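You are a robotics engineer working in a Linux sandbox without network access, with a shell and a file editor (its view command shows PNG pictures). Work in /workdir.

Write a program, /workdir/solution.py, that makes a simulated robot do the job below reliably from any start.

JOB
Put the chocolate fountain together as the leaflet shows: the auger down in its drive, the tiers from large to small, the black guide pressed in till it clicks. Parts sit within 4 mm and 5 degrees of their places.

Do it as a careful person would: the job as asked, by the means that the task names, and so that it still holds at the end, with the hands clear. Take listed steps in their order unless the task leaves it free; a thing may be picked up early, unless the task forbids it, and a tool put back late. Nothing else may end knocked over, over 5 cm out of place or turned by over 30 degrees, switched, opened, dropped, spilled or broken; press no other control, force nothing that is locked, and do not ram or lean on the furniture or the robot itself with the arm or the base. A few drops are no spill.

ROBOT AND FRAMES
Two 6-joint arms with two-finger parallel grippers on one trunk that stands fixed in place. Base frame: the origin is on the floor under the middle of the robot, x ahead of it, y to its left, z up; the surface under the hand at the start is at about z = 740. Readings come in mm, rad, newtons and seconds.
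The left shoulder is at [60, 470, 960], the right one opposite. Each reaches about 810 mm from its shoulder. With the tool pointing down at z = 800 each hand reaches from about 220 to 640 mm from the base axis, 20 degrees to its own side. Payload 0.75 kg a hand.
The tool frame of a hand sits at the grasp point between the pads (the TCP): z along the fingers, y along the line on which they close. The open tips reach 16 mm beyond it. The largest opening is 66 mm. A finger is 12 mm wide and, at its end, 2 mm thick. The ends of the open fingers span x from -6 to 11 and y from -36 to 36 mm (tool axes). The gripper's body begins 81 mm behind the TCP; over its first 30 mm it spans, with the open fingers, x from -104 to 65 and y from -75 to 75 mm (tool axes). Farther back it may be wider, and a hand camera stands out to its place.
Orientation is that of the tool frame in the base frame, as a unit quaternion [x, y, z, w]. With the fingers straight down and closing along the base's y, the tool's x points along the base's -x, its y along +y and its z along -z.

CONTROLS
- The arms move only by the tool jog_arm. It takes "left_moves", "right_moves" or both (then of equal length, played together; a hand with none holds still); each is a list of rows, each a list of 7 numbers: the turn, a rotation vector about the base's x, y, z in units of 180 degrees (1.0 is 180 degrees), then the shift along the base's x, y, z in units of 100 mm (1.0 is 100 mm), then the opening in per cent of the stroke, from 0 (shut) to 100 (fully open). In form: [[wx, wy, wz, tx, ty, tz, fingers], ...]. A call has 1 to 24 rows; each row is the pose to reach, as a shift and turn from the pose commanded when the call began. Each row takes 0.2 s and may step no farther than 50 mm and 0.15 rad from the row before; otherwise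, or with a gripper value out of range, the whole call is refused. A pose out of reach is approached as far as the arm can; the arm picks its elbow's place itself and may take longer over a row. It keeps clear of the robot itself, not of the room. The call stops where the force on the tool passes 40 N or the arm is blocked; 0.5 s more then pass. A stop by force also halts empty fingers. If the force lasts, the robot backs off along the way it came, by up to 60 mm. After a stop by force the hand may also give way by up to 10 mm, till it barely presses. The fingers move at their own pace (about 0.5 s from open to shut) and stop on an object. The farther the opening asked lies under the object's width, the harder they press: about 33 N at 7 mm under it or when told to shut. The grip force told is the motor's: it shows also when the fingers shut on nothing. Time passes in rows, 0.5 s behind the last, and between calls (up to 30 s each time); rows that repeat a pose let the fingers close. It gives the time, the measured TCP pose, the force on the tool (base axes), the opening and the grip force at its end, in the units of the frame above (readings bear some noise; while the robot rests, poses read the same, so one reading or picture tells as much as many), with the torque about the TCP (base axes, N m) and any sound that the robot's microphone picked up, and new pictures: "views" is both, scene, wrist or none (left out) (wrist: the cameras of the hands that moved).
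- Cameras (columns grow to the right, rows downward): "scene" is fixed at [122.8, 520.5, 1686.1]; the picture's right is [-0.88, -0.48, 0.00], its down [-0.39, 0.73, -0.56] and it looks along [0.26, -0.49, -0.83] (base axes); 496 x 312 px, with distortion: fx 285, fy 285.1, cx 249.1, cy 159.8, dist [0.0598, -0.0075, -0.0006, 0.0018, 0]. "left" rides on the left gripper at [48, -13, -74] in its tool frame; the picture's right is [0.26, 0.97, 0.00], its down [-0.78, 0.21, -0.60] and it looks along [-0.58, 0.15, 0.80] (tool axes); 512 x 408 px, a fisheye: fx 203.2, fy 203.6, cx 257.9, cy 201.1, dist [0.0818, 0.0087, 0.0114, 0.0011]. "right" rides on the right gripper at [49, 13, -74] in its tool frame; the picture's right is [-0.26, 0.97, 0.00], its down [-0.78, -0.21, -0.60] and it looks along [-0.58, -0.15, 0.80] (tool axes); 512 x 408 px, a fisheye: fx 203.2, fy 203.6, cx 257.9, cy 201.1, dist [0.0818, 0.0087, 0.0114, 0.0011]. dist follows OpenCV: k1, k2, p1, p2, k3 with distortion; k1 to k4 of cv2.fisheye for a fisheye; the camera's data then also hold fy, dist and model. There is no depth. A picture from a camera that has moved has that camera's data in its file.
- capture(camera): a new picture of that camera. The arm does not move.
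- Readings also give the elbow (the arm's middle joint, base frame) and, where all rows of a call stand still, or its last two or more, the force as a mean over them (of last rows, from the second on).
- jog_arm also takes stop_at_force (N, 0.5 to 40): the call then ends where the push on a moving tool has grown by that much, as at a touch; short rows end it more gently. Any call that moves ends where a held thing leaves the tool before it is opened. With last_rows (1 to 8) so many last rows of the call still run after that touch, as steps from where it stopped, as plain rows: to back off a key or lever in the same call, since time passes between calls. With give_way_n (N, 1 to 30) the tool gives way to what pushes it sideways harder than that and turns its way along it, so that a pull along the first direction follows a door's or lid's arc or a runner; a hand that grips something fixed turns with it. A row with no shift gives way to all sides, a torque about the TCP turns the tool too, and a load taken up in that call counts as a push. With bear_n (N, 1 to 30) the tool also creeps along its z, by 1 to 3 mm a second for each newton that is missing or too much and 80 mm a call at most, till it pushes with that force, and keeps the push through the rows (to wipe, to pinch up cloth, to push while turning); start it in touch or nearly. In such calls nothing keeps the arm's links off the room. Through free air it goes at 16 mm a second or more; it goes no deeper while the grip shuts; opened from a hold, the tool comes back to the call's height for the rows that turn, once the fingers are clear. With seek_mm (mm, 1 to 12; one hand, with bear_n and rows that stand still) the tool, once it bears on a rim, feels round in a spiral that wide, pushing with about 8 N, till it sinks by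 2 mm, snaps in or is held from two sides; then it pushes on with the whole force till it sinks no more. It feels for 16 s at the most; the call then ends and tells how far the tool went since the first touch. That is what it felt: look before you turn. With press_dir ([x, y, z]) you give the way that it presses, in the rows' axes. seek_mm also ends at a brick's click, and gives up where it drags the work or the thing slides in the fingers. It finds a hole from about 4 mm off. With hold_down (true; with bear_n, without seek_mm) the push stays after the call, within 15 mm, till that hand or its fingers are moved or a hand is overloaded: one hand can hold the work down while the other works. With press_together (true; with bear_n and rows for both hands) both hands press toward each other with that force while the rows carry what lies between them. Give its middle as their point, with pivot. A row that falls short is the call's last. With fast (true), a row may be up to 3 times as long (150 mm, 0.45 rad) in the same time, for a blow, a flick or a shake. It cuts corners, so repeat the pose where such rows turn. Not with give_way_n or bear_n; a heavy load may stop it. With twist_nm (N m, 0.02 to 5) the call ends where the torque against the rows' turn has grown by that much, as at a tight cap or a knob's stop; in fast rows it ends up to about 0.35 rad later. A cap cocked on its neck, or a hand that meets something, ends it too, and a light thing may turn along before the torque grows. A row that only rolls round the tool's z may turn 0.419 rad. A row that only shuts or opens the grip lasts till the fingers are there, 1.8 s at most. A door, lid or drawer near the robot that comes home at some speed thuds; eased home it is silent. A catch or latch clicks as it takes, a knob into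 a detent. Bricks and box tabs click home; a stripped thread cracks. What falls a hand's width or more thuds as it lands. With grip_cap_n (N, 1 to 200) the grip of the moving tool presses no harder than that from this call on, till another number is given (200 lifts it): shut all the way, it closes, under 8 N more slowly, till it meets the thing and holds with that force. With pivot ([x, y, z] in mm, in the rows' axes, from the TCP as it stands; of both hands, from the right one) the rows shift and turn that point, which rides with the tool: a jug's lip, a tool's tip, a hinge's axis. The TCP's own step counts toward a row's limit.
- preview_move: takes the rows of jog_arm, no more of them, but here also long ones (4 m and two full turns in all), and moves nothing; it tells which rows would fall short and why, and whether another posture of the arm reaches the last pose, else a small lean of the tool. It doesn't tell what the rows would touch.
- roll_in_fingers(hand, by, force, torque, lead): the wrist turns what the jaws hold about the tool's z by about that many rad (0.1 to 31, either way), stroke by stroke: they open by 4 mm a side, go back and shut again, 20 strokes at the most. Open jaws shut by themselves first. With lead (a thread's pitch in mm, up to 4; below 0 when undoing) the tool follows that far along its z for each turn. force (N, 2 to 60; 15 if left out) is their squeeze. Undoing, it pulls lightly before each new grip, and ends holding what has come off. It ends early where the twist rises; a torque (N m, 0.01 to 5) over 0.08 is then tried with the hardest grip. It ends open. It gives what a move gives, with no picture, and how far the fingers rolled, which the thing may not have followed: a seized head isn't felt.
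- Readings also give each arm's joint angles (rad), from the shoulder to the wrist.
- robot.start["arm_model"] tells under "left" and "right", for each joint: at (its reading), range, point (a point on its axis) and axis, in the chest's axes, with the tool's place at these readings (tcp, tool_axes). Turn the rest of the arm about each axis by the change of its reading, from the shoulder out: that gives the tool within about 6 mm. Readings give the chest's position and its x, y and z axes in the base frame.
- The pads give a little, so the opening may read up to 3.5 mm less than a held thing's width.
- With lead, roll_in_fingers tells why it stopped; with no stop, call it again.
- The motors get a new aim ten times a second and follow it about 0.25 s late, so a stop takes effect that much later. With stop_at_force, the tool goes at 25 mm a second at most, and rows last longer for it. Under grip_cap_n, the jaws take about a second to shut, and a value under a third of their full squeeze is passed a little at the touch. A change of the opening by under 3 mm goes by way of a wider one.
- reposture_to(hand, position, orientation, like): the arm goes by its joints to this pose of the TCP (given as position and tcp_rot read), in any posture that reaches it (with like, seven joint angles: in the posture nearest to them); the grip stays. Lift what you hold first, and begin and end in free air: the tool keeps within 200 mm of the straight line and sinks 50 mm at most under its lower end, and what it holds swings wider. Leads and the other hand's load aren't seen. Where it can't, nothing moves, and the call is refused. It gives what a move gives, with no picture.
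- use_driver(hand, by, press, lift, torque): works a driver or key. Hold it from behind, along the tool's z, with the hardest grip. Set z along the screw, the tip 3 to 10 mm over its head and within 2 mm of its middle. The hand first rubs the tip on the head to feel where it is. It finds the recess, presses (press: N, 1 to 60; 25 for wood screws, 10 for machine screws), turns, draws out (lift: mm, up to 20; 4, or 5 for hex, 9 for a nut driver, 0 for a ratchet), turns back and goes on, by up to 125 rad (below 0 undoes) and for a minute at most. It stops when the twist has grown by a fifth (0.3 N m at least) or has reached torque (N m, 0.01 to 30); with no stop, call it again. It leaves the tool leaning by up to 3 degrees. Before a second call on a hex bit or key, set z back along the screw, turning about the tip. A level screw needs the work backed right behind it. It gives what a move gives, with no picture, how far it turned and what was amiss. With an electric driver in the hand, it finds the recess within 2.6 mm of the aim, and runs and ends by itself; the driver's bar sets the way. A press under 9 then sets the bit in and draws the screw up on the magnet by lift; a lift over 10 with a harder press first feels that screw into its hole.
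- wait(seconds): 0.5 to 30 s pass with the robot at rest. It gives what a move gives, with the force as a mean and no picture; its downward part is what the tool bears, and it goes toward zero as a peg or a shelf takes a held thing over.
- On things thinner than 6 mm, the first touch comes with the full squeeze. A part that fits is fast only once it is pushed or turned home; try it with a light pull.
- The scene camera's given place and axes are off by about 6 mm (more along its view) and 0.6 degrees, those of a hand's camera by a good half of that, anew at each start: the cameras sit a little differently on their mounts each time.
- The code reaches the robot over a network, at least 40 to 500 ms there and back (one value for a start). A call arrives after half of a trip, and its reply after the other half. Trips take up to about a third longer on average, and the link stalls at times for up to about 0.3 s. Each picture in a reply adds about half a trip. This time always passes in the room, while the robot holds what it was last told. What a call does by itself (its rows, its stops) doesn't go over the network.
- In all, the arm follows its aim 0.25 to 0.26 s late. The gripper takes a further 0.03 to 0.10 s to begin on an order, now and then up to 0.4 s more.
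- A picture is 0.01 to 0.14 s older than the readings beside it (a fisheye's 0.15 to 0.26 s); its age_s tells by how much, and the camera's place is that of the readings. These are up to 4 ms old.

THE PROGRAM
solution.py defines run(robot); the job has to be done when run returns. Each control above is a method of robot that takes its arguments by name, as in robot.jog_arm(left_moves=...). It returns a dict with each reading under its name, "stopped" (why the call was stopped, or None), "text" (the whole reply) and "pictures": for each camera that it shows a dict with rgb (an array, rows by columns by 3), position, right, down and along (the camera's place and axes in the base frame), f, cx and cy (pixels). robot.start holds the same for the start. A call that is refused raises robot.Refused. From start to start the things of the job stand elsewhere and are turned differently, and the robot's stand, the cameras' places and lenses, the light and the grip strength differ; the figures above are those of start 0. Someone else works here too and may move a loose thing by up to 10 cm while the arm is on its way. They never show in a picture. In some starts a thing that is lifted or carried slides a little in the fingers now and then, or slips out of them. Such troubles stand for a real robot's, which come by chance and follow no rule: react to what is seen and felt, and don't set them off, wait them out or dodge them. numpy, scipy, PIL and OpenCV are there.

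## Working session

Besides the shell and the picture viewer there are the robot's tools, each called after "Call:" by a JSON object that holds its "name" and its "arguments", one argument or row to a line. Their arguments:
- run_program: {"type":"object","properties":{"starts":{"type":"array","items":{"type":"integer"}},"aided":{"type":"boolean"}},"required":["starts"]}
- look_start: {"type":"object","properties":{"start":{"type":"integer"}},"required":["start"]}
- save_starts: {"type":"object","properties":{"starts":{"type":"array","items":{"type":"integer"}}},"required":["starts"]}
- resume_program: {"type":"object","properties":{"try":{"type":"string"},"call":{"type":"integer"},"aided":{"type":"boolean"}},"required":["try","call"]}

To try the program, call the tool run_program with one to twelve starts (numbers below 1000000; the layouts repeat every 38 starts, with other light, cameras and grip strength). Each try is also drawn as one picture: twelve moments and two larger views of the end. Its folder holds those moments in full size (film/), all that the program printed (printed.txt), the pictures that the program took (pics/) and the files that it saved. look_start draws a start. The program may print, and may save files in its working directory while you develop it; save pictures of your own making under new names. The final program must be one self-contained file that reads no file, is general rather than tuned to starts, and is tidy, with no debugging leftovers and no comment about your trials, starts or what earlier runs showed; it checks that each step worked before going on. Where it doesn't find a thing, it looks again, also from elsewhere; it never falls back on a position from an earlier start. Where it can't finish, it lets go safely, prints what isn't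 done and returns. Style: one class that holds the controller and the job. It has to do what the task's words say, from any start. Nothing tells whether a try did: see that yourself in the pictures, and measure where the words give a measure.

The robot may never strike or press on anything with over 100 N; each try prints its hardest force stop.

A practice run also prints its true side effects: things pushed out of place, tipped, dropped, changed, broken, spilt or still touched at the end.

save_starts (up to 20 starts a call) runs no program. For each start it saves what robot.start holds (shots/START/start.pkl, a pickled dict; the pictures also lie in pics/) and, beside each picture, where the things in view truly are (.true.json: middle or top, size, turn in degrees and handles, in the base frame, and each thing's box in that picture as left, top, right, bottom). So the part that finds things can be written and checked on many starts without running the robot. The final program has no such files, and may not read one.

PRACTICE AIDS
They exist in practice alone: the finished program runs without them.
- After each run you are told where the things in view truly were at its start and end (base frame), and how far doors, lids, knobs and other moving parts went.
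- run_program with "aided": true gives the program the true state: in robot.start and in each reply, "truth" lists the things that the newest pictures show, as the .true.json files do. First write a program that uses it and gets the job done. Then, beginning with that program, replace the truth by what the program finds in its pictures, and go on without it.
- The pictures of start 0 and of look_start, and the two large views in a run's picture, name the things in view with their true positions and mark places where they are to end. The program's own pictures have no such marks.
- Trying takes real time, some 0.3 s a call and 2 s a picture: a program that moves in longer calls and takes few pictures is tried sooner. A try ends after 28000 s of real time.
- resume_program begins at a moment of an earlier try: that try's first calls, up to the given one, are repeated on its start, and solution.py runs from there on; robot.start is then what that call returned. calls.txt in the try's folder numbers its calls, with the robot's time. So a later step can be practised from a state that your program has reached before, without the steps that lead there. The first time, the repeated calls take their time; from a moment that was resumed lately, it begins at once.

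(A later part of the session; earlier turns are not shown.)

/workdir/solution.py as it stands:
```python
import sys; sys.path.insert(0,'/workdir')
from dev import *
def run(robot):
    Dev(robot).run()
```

```bash
cd /workdir && ls && cat build.sh && wc -l src/*
```

```text
__pycache__
build.sh
campose.pkl
dev.py
devlib.py
devsol.py
e1.py
e10.py
e11.py
e12.py
e13.py
e2.py
e3.py
e4.py
e5.py
e6.py
e7.py
e8.py
e9.py
ed.py
fallen.pkl
fing.py
fitlib.py
g1.py
g2.py
g3.py
g4.py
g5.py
g6.py
g7.py
geo.py
kin.py
lib.py
mock.py
mont.py
off.py
pics
play.py
runs
seq.py
shapefit.pkl
shapefit.py
sheet.py
shots
solution.py
src
src_v1
src_v2
start0
summ.py
survey.py
t1.py
t2.py
t3.py
v
v1_solution.py
cd /workdir; cat src/[a-z]_*.py > solution.py; python -m pyflakes solution.py 2>/dev/null; python -c "import solution"; wc -l solution.py
   80 src/a_head.py
   99 src/b_shapes.py
  306 src/c_vision.py
  108 src/d_arm.py
   52 src/e_parts.py
  188 src/f_control.py
   96 src/g_seeing.py
  371 src/h_handling.py
  127 src/i_survey.py
   90 src/j_job.py
 1517 total
```

```bash
cd /workdir && cat src/a_head* src/b_shapes* src/c_vision*
```

```text
"""Assemble the chocolate fountain with two soft arms, guided by the hand cameras."""
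from types import SimpleNamespace

import cv2
import numpy as np
from scipy.sparse.csgraph import shortest_path
from scipy.spatial import cKDTree
from scipy.spatial.transform import Rotation

UP = np.array([0.0, 0.0, 1.0])
EYE = np.eye(3)


def turn(vector):
    return Rotation.from_rotvec(np.array(vector, float)).as_matrix()


def turn_of(matrix):
    return Rotation.from_matrix(matrix).as_rotvec()


def length(v):
    return np.linalg.norm(v, axis=-1)


def unit(v):
    return v / (length(v)[..., None] + 1e-12)


def pose(rotation=EYE, position=(0, 0, 0)):
    """A 4 x 4 frame, or an array of them."""
    out = np.zeros(np.broadcast_shapes(np.shape(rotation)[:-2], np.shape(position)[:-1]) + (4, 4))
    out[..., :3, :3], out[..., :3, 3], out[..., 3, 3] = rotation, position, 1
    return out


def inverse(frame):
    return np.linalg.inv(frame)


def carry(frame, points):
    return np.asarray(points) @ frame[:3, :3].T + frame[:3, 3]


def local(frame, points):
    return (np.asarray(points) - frame[:3, 3]) @ frame[:3, :3]


def shifted(frame, shift):
    return pose(frame[..., :3, :3], frame[..., :3, 3] + shift)


def twisted(frame, twist):
    """The frame, shifted by twist[:3] and turned about its own origin by twist[3:]."""
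    return pose(turn(twist[..., 3:]) @ frame[:3, :3], frame[:3, 3] + twist[..., :3])


def twist_between(start, end):
    return np.r_[end[:3, 3] - start[:3, 3], turn_of(end[:3, :3] @ start[:3, :3].T)]


def twists(frame, axes, centre):
    """Columns of the twists of a frame that turns about the given axes through centre."""
    axes = np.atleast_2d(axes)
    return np.hstack([np.cross(axes, frame[:3, 3] - centre), axes]).T


def slides(directions):
    directions = np.atleast_2d(directions)
    return np.hstack([directions, 0 * directions]).T


def eased(steps):
    """A column of shares up to 1 that starts and ends gently and takes about so many full steps."""
    gaps = np.r_[0.3, 0.7, np.ones(max(int(np.ceil(steps)) - 2, 0)), 0.7, 0.3] if steps > 1 else np.ones(1)
    return (np.cumsum(gaps) / gaps.sum())[:, None]


def backed(tool, distance):
    return shifted(tool, -distance * tool[..., :3, 2])


# ---------------------------------------------------------------- the parts (mm)

BOARD_TOP, AUGER_PITCH = 754.0, 16.0


def solid(*rows, wires=None, hull=None):
    """A solid of revolution from rows of (radius, height, mark), going up its outside.

    Mark 1: the circle shows as a line; 0: only as a silhouette; -1: never; -2: nor does the next face.
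    `wires` gives further edges, `hull` a wider profile that holds them.
    """
    rows = np.array(rows, float)
    hull = rows[:, :2] if hull is None else np.array(hull, float)
    radius, height = hull.max(0)
    empty = np.ones((int(height) + 200, int(radius) + 100), np.uint8)
    cv2.fillPoly(empty, [np.rint(hull + [0, 100]).astype(np.int32)], 0)
    field = cv2.distanceTransform(empty, cv2.DIST_L2, 5)
    rims = [(r, z) for a, b in zip(hull, hull[1:]) for r, z in np.linspace(a, b, int(length(b - a) / 25) + 2)[1:]]
    skin = [(r * np.cos(a), r * np.sin(a), z, 2) for r, z in rims
            for a in np.linspace(0, 2 * np.pi, int(r / 6) + 3, endpoint=False)]
    return SimpleNamespace(
        profile=rows[:, :2], marks=rows[:, 2], wires=wires, radius=radius, height=height, middle=UP * height / 2,
        balls=np.array(skin), gap=lambda p: lookup(field, np.stack([length(p[..., :2]), p[..., 2] + 100], -1)))


def block(low, high, wires=None):
    middle, half = np.add(low, high) / 2, np.subtract(high, low) / 2
    return SimpleNamespace(profile=None, wires=wires, middle=middle, radius=length(half[:2]),
                           gap=lambda p: length(np.maximum(np.abs(p - middle) - half, 0)))


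def body(shape, frame):
    return SimpleNamespace(shape=shape, frame=frame, free={}, support=0.0, count=0)


def tier(radius, height, bore):
    collar, shoulder = bore + 2.6, height - 15
    dome = [(collar + f * (radius - collar), g * shoulder, 0) for f, g in ((0.85, 0.395), (0.6, 0.735), (0.3, 0.95))]
    return solid((bore, shoulder - 2, -2), (radius - 1, 0, -2), (radius, 0.5, 1), *dome, (collar, shoulder, 1),
                 (collar, height, 1), (bore, height, 1), (bore, shoulder - 2, -1))


def flight_edges(eye):
    heights = np.arange(20, 169, AUGER_PITCH / 14)
    angles = 2 * np.pi * (heights - 164) / AUGER_PITCH
    points = np.c_[10.9 * np.cos(angles), 10.9 * np.sin(angles), heights]
    edges, nearness = np.stack([points[:-1], points[1:]], 1), np.cos(angles[:-1] - np.arctan2(eye[1], eye[0]))
    near, below, sharp = nearness > 0, eye[2] < heights[:-1], np.abs(nearness) < 0.87
    return np.vstack([edges[sharp & (near | below)] - 0.7 * UP, edges[sharp & (near == below)] + 0.7 * UP])


def board_edges(eye):
    for axis, half, width in ((0, 180, 420), (1, 420, 180)):
        for side in (-1, 1):
            middle = side * width * EYE[1 - axis] - UP * (14 if side * eye[1 - axis] > width else 1)
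            yield middle - (half - 25) * EYE[axis], middle + (half - 25) * EYE[axis]


def holder_edges(eye):
    corners = np.array([(30, 30, 0), (-30, 30, 0), (-30, -30, 0), (30, -30, 0), (30, 30, 0)], float)
    for a, b in zip(corners, corners[1:]):
        yield a + 45 * UP, b + 45 * UP
        if (eye - a) @ (a + b) > 0:
            yield from ((a, b), (a, a + 45 * UP), (b, b + 45 * UP))


SHAPES = {
    "board": block((-180, -420, -14), (180, 420, 0), board_edges),
    "holder": block((-30, -30, 0), (30, 30, 45), holder_edges),
    "base": solid((0, 3, -2), (79.3, 3, 0), (71, 67.5, 0), (69.2, 72.6, 0), (60, 75, 1), (11, 75, 1), (11, 96, 0),
                  (10, 97, 0), (0, 97, -1),
                  hull=((0, 0), (89, 0), (89, 45), (73, 50), (70, 75), (11, 75), (11, 97), (0, 97))),
    "basin": solid((11.4, 0, -2), (61.6, 0, 0), (97.3, 37, 0), (96.8, 38, 1), (60.6, 2.5, 1), (13.3, 2.5, -1),
                   (13.3, 21.6, 0), (11.4, 21.6, 1), (11.4, 0, -1)),
    "column": solid((12.8, 1, -2), (14, 0, 1), (24.9, 0, 1), (24.9, 75.5, 1), (21.9, 76, -1), (21.9, 116, 1),
                    (18.9, 116.5, -1), (18.9, 152.3, 1), (15.9, 153, -1), (15.9, 185.2, 1), (12.8, 185.2, 1),
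                    (12.8, 1, -1)),
    "auger": solid((0, 0, -2), (3.5, 0, 0), (4.9, 2.5, 0), (4.9, 16.5, 0), (3.9, 17, -1), (3.9, 206.7, 0),
                   (0, 206.7, -1), wires=flight_edges,
                   hull=((0, 0), (5, 0), (11, 20), (11, 169), (4, 169), (4, 207), (0, 207))),
    "large": tier(71.3, 40.7, 22.5),
    "middle": tier(57.2, 36.7, 19.5),
    "small": tier(43.3, 33.5, 16.5),
    "crown": solid((16.5, 0, -2), (19.6, 0, 0), (19.6, 12.7, 0), (26.9, 16.7, 1), (26.9, 27.7, 1), (24.8, 27.7, 1),
                   (24.8, 18.8, 1), (12.9, 15, 1), (12.9, 12, -1), (16.5, 12, -1)),
    "guide": solid((5.3, 0, -2), (8, 0, 0), (8, 33.8, 1), (5.3, 33.8, 1), (5.3, 0, -1),
                   hull=((0, 0), (13, 0), (17, 10), (17, 13), (8, 13), (8, 34), (0, 34))),
}
AUGER_IN_HOLDER = pose(turn(-np.pi / 2 * UP), 4 * UP)
KNOB = solid((0, 0, -2), (11.7, 0, 0), (11.5, 8.5, 1), (0, 8.5, -1))
KNOB_PLACE = pose(turn([np.pi / 2, 0, 0]), (0, -75.5, 30))
COLUMN_SKETCH = solid((0, 0, -2), (25, 0, 0), (25, 40, 0), (16, 185, 0), (0, 185, -1))
TABLE_AND_WALL = block((-900, -900, -99), (900, 900, -14)), block((-900, 640, -14), (900, 900, 900))
LEAFLET = tuple(block((front, -450, low), (900, 200, high))
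                for front, low, high in ((225, -14, 60), (245, 60, 140), (270, 140, 255)))
OVER_BOARD = block((-200, -440, 0), (300, 440, 215))
PLATFORM = block((-300, -700, 0), (180, 700, 835))


# ---------------------------------------------------------------- cameras and outline fitting

def project(shot, points):
    d = local(shot.frame, points)
    x, y, z, k = d[..., 0], d[..., 1], d[..., 2], shot.dist
    if shot.fisheye:
        r = np.hypot(x, y) + 1e-9
        t = np.minimum(np.arctan2(r, z), 1.5)
        t2 = t * t
        s = t * (1 + t2 * (k[0] + t2 * (k[1] + t2 * (k[2] + t2 * k[3])))) / r
        u, v = x * s, y * s
    else:
        a, b = np.clip(x / np.maximum(z, 1), -1.5, 1.5), np.clip(y / np.maximum(z, 1), -1.5, 1.5)
        r2 = a * a + b * b
        s = 1 + r2 * (k[0] + r2 * (k[1] + r2 * k[4]))
        u = a * s + 2 * k[2] * a * b + k[3] * (r2 + 2 * a * a)
        v = b * s + k[2] * (r2 + 2 * b * b) + 2 * k[3] * a * b
    return np.stack([u, v], -1) * shot.focal + shot.centre


def make_shot(picture):
    axes = np.array([picture["right"], picture["down"], picture["along"]], float).T
    rgb = np.asarray(picture["rgb"])[..., :3]
    shot = SimpleNamespace(
        frame=pose(Rotation.from_matrix(axes).as_matrix(), picture["position"]), rgb=rgb,
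        fisheye=picture.get("model") == "fisheye", dist=np.asarray(picture["dist"], float),
        focal=np.array([picture["f"], picture.get("fy", picture["f"])]),
        centre=np.array([picture["cx"], picture["cy"]]), free={})
    shot.image = cv2.GaussianBlur((rgb.astype(np.float32) / 255) ** 2.2, (0, 0), 0.6)
    rows, columns = np.mgrid[:rgb.shape[0], :rgb.shape[1]]
    inside = np.hypot(columns - shot.centre[0], rows - shot.centre[1]) < (246 if shot.fisheye else 1e4)
    shot.depth = np.pad(np.where(inside, 1e4, 0)[2:-2, 2:-2], 2).astype(np.float32)
    return shot


def cover(shot, centres, radii):
    """Enter balls into a shot's map of how far it can see at each pixel."""
    eye = shot.frame[:3, 3]
    distances = length(centres - eye)
    for i in np.argsort(-distances):
        ray = (centres[i] - eye) / distances[i]
        if distances[i] > radii[i] + 12 and ray @ shot.frame[:3, 2] > 0.15:
            across = unit(np.cross(ray, shot.frame[:3, 1] + 1e-3))
            a = np.linspace(0, 2 * np.pi, 12, endpoint=False)[:, None]
            spread = np.tan(np.arcsin(radii[i] / distances[i]) + 0.012)
            ring = eye + ray + spread * (np.cos(a) * across + np.sin(a) * np.cross(ray, across))
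            ball = cv2.fillConvexPoly(np.zeros(shot.depth.shape, np.uint8), np.rint(project(shot, ring)).astype(int), 1)
            np.minimum(shot.depth, distances[i], out=shot.depth, where=ball > 0)


def lookup(image, pixels):
    """The nearest pixels of an image; those outside take the value at its border."""
    ij = np.rint(pixels).astype(int)
    return image[np.clip(ij[..., 1], 0, image.shape[0] - 1), np.clip(ij[..., 0], 0, image.shape[1] - 1)]


def hidden(profile, points, eye):
    """Which points a solid of revolution hides from the eye (all in the solid's frame)."""
    distance = length(eye - points)[:, None]
    d = (eye - points) / distance
    step = np.diff(profile, axis=0)
    dz = np.where(np.abs(step[:, 1]) < 1e-3, 1e-3, step[:, 1])
    u0, u1 = (points[:, 2:] - profile[:-1, 1]) / dz, d[:, 2:] / dz
    r0, r1 = profile[:-1, 0] + step[:, 0] * u0, step[:, 0] * u1
    a = (d[:, :2] ** 2).sum(1, keepdims=True) - r1 * r1 + 1e-12
    b = (points[:, :2] * d[:, :2]).sum(1, keepdims=True) - r0 * r1
    square = b * b - a * ((points[:, :2] ** 2).sum(1, keepdims=True) - r0 * r0)
    out = np.zeros(len(points), bool)
    for sign in (-1, 1):
        t = (sign * np.sqrt(np.maximum(square, 0)) - b) / a
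        u = u0 + u1 * t
        out |= ((square > 0) & (t > 0.05) & (t < distance) & (u >= 0) & (u <= 1)).any(1)
    return out


def outline(shape, eye, step):
    """Points, tangents and outward normals of the edges that a shape shows to the eye."""
    found = [np.zeros((0, 9))]
    if shape.profile is not None:
        r, z = shape.profile.T
        along = unit(np.diff(shape.profile, axis=0))
        nr, nz = along[:, 1], -along[:, 0]
        reach, facing = np.hypot(*eye[:2]) + 1e-9, np.arctan2(eye[1], eye[0])
        level = nr * r[:-1] + nz * (z[:-1] - eye[2])
        for i in range(len(r) - 1):
            if i and r[i] > 0.5 and shape.marks[i] >= 0:
                a = np.linspace(0, 2 * np.pi, max(10, int(2 * np.pi * r[i] / step)), endpoint=False)
                below, above = (nr[j] * reach * np.cos(a) > level[j] for j in (i - 1, i))
                a = a[(below != above) | (below & (shape.marks[i] > 0))] + facing
                c, s, m = np.cos(a), np.sin(a), unit(np.array([nr[i - 1] + nr[i], nz[i - 1] + nz[i]]))
                found.append(np.c_[r[i] * c, r[i] * s, z[i] + 0 * a, -s, c, 0 * a, m[0] * c, m[0] * s, m[1] + 0 * a])
            if abs(nr[i]) * reach > abs(level[i]) and shape.marks[i] > -2:
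                count = int(round(np.hypot(r[i + 1] - r[i], z[i + 1] - z[i]) / step))
                f = np.tile((np.arange(count) + 0.5) / max(count, 1), 2)
                a = facing + np.repeat([-1, 1], count) * np.arccos(level[i] / (nr[i] * reach))
                c, s, radius = np.cos(a), np.sin(a), r[i] + f * (r[i + 1] - r[i])
                found.append(np.c_[radius * c, radius * s, z[i] + f * (z[i + 1] - z[i]), along[i, 0] * c,
                                   along[i, 0] * s, along[i, 1] + 0 * a, nr[i] * c, nr[i] * s, nz[i] + 0 * a])
    if shape.wires:
        start, end = np.array(list(shape.wires(eye))).transpose(1, 0, 2)
        counts = np.maximum(1, np.rint(length(end - start) / step)).astype(int)
        i = np.repeat(np.arange(len(counts)), counts)
        f = (np.cumsum(counts)[i] - np.arange(len(i)) - 0.5) / counts[i]
        found.append(np.c_[start[i] + f[:, None] * (end - start)[i], unit(end - start)[i], np.zeros((len(i), 3))])
    return np.split(np.vstack(found), 3, axis=1)


def visible_edges(shot, frame, body, bodies, spacing):
    """The edges of a body, standing at frame, that the shot can show."""
    eye = shot.frame[:3, 3]
    eye_in_body = local(frame, eye)
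    distance = max(length(eye_in_body - body.shape.middle), 60)
    points, tangents, normals = outline(body.shape, eye_in_body, spacing * distance / shot.focal[0])
    lifted = carry(frame, points + 0.3 * normals)
    seen = lookup(shot.depth, project(shot, lifted)) > length(lifted - eye)
    for other in bodies:
        if other.shape.profile is not None and seen.any():
            seen[seen] = ~hidden(other.shape.profile, local(other.frame, lifted[seen]), local(other.frame, eye))
    return carry(frame, points[seen]), tangents[seen] @ frame[:3, :3].T


def edge_strength(shot, pixels, normals, offsets):
    """The change of light across each edge point at the given offsets along its normal, and its contrast."""
    grid = np.r_[offsets[0] - 0.5, offsets, offsets[-1] + 0.5]
    line = pixels[:, None] + grid[None, :, None] * normals[:, None]
    side = (normals[:, ::-1] * [-1, 1])[:, None]
    colour = 0
    for k in (-1, 0, 1):
        at = (line + k * side).astype(np.float32)
        colour = colour + cv2.remap(shot.image, at[..., 0], at[..., 1], cv2.INTER_CUBIC,
                                    borderMode=cv2.BORDER_REPLICATE) / 3
    change = np.sqrt(((colour[:, 2:] - colour[:, :-2]) ** 2).mean(-1))
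    return np.stack([change, change / (np.maximum(colour[:, 1:-1].mean(-1), 0) + 0.01) ** 0.7], -1)


def edge_tables(strength, offsets, spread):
    """For each edge point and offset: how well nearby image edges support it, and where they lie."""
    (middle, contrast), before, after = strength[:, 1:-1].transpose(2, 0, 1), strength[:, :-2, 0], strength[:, 2:, 0]
    weight = ((middle > before) & (middle >= after)) * contrast ** 2 / (contrast ** 2 + 0.08 ** 2)
    place = offsets[1:-1] + 0.5 * np.clip((after - before) / (2 * (2 * middle - before - after) + 1e-9), -0.5, 0.5)
    kernel = np.exp(-0.5 * ((offsets[1:-1, None] - offsets) / spread) ** 2)
    total = weight @ kernel
    return total / (total + 0.3) * 1.3, (weight * place) @ kernel / (total + 1e-9)


def fit_outlines(shots, bodies, search=0.0, starts=150, spacing=3.0):
    """Move shots and bodies so that the bodies' edges lie on those of the pictures.

    Each has `free`, a dict of named 6 x n matrices: its twists per standard deviation of
    unknowns that it may share with others. `search` is the farthest shift tried, in pixels.
    Frames are changed in place; each body gets `support`, the share of its edges that was found.
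    """
    things, slots, size = shots + bodies, {}, 0
    for thing in things:
        for name, columns in thing.free.items():
            if name not in slots:
                slots[name] = slice(size, size + columns.shape[1])
                size += columns.shape[1]
    bases, origins = {}, [thing.frame for thing in things]
    for thing in things:
        bases[id(thing)] = np.zeros((6, size))
        for name, columns in thing.free.items():
            bases[id(thing)][:, slots[name]] = columns
    x, information = np.zeros(size), np.eye(size)
    rounds = [(search, (4, 2.5, 1.5, 1))] * (search > 8) + [(min(search, 8), (2, 1.3, 0.9))] * (search > 0)
    for number, (span, spreads) in enumerate(rounds + [(0, (1.2, 0.8)), (0, (0.7, 0.6))]):
        offsets = np.arange(-np.ceil(span) - 4, np.ceil(span) + 4.1, 0.5)
        rows, strengths, owners = [], [], []
        for shot in shots:
            for index, body in enumerate(bodies):
                points, tangents = visible_edges(shot, body.frame, body, bodies, spacing * (1.5 if span > 8 else 1))
                if len(points) == 0:
                    continue
                pixels = project(shot, points)
                slope = np.stack([project(shot, points + 0.01 * e) - pixels for e in EYE], -1) / 0.01
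                normals = unit(np.einsum("nij,nj->ni", slope, tangents))[:, ::-1] * [1, -1]
                g = np.einsum("ni,nij->nj", normals, slope)
                rows.append(np.c_[g, np.cross(points - body.frame[:3, 3], g)] @ bases[id(body)]
                            - np.c_[g, np.cross(points - shot.frame[:3, 3], g)] @ bases[id(shot)])
                strengths.append(edge_strength(shot, pixels, normals, offsets))
                owners.append(np.full(len(points), index))
        if not rows:
            owners, support = np.zeros(0, int), np.zeros((1, 0))
            break
        slope, strength, owners = np.vstack(rows), np.vstack(strengths), np.concatenate(owners)
        steps = np.zeros((1, size))
        if span:
            steps = np.random.default_rng(number).normal(size=(starts // (number + 1), size))
            steps[0] = 0
            steps /= np.maximum(1, 1.3 * np.percentile(np.abs(steps @ slope.T), 90, axis=1) / span)[:, None]
        for spread in spreads:
            weights, places = edge_tables(strength, offsets, spread)
            share = 1 / (0.6 + spread) ** 2
            for _ in range(5):
                now = steps @ slope.T
                at = np.arange(len(slope)), np.clip(np.rint(2 * (now - offsets[0])).astype(int), 0, len(offsets) - 1)
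                support = weights[at]
                information = slope.T @ (slope * (support.mean(0) * share + 1e-4)[:, None]) + np.eye(size)
                pull = (support * np.clip(places[at] - now, -2 * spread, 2 * spread) * share) @ slope - x - steps
                steps = steps + np.linalg.solve(information, pull.T).T * (1.3 if span else 1.0)
            order = np.argsort(0.5 * ((x + steps) ** 2).sum(1) - 0.5 * support.sum(1))
            steps, support = steps[order[:max(1, len(order) // 2)]], support[order]
        x = x + steps[0]
        for thing, origin in zip(things, origins):
            thing.frame = twisted(origin, bases[id(thing)] @ x)
    for index, body in enumerate(bodies):
        body.count = int((owners == index).sum())
        body.support = float(support[0, owners == index].mean()) if body.count else 0.0
    spread = np.linalg.inv(information)
    return SimpleNamespace(value={name: x[at] for name, at in slots.items()},
                           spread={name: spread[at, at] for name, at in slots.items()},
                           score=float(support[0].sum() - x @ x))


def best_guess(shots, shape, frames, doubts, search):
    """The body that fits the shots best, of those fitted from these frames with doubts (mm across, mm along, rad)."""
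    (across, along, lean), guesses = doubts, [body(shape, frame) for frame in frames]
    for shot in shots:
        shot.free = {}
    for guess in guesses:
        axes, middle = guess.frame[:3, :3].T, carry(guess.frame, shape.middle)
        guess.free = {0: np.c_[slides(axes) * [across, across, along], lean * twists(guess.frame, axes[:2], middle)]}
        fit_outlines(shots, [guess], search)
    return max(guesses, key=lambda guess: (guess.support - 0.4) * np.sqrt(guess.count))


def wood(shot):
    """How brown each pixel is, from 0 to 1."""
    image = cv2.GaussianBlur(shot.image, (0, 0), 0.7) + 0.002
    warmth = np.log(image[..., 0] / image[..., 2])
    grey = np.percentile(warmth[(shot.depth > 5000) & (image[..., 1] > 0.1)], 35)
    return np.clip((warmth - grey - 0.3) / 0.25, 0, 1) * (image[..., 0] < 4 * image[..., 1])


def wood_only(shot):
    """A copy of the shot that shows only where it is brown."""
    return SimpleNamespace(**{**vars(shot), "image": cv2.merge([cv2.GaussianBlur(0.2 + 0.3 * wood(shot), (0, 0), 0.8)] * 3)})


def find_board(shots):
    """The frame of the board that covers most of what is brown at its height."""
    x, y = np.mgrid[150:800:10, -700:900:10]
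    points, brown, seen = np.stack([x, y, 0 * x + BOARD_TOP], -1), 0, 1e-9
    for shot in shots:
        pixels = project(shot, points)
        free = lookup(shot.depth, pixels) > 5000
        brown, seen = brown + free * lookup(wood(shot), pixels), seen + free
    votes = np.where(seen > 0.5, brown / seen - 0.15, 0)
    score = cv2.GaussianBlur(cv2.blur(votes, (84, 36), borderType=cv2.BORDER_CONSTANT), (0, 0), 1.5)
    return pose(EYE, points[np.unravel_index(score.argmax(), score.shape)] - [5, 5, 0])


def edge_field(shot, spread, known):
    """At each pixel: the doubled direction of nearby edges, weighted by their support, and whether it is seen.

    The edges of the known bodies are left out.
    """
    gx, gy = (cv2.Sobel(shot.image, -1, a, 1 - a, scale=1 / 8) for a in (1, 0))
    xx, yy, xy = (gx * gx).mean(-1), (gy * gy).mean(-1), (gx * gy).mean(-1)
    change, angle = np.sqrt(xx + yy), 0.5 * np.arctan2(2 * xy, xx - yy)
    contrast = change / (shot.image.mean(-1) + 0.01) ** 0.7
    rows, columns = np.mgrid[:angle.shape[0], :angle.shape[1]].astype(np.float32)
    sides = [cv2.remap(change, columns + k * np.cos(angle), rows + k * np.sin(angle), cv2.INTER_LINEAR) for k in (-1, 1)]
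    weight = (change >= np.maximum(*sides)) * contrast ** 2 / (contrast ** 2 + 0.07 ** 2)
    field = cv2.GaussianBlur(cv2.merge([weight * np.cos(2 * angle), weight * np.sin(2 * angle)]), (0, 0), spread)
    field *= 2.5 * spread / np.maximum(1, 2.5 * spread * length(field))[..., None]
    field = np.dstack([field, np.ones_like(weight)])
    for thing in known:
        if thing.shape.profile is not None:
            skin = project(shot, carry(thing.frame, thing.shape.balls[:, :3]))
            cv2.fillConvexPoly(field, cv2.convexHull(np.rint(skin).astype(np.int32)), (0, 0, 0.3))
    return field * (shot.depth > 5000)[..., None]


def sweep(shots, fields, shape, rotation, places):
    """How much more the shots speak for than against a shape, turned so, at each of many places."""
    scores, cells = np.zeros(len(places)), np.unique(places[:, :2] // 100 @ [1, 99], return_inverse=True)[1]
    for cell in range(cells.max() + 1):
        members = places[cells == cell]
        frame = pose(rotation, members.mean(0))
        for shot, field in zip(shots, fields):
            eye = local(frame, shot.frame[:3, 3])
            points, tangents, normals = outline(shape, eye, 5 * length(eye) / shot.focal[0])
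            if shape.profile is not None:
                seen = ~hidden(shape.profile, points + 0.3 * normals, eye)
                points, tangents = points[seen], tangents[seen]
            u, v = unit(project(shot, carry(frame, points + tangents)) - project(shot, carry(frame, points))).T
            found = lookup(field, project(shot, points @ rotation.T + members[:, None]))
            scores[cells == cell] += np.einsum("pnk,nk->p", found, np.c_[v * v - u * u, -2 * u * v, 0 * u - 0.25])
    return scores


def darkness(shots, points, bodies):
    """How much the shots speak for a small black thing at each of these points."""
    total = 0
    for shot in shots:
        light, eye = np.log(shot.image[..., 0] + 0.005), shot.frame[:3, 3]
        seen = (shot.depth > 5000).astype(np.float32)
        around = cv2.GaussianBlur(light * seen, (0, 0), 9) / (cv2.GaussianBlur(seen, (0, 0), 9) + 1e-6)
        spots = (np.clip(around - cv2.GaussianBlur(light, (0, 0), 2), 0, 1.5) - 0.3) * seen
        free = [~hidden(b.shape.profile, local(b.frame, points), local(b.frame, eye))
                for b in bodies if b.shape.profile is not None]
        total = total + lookup(spots, project(shot, points)) * np.all(free, 0)
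    return total
```

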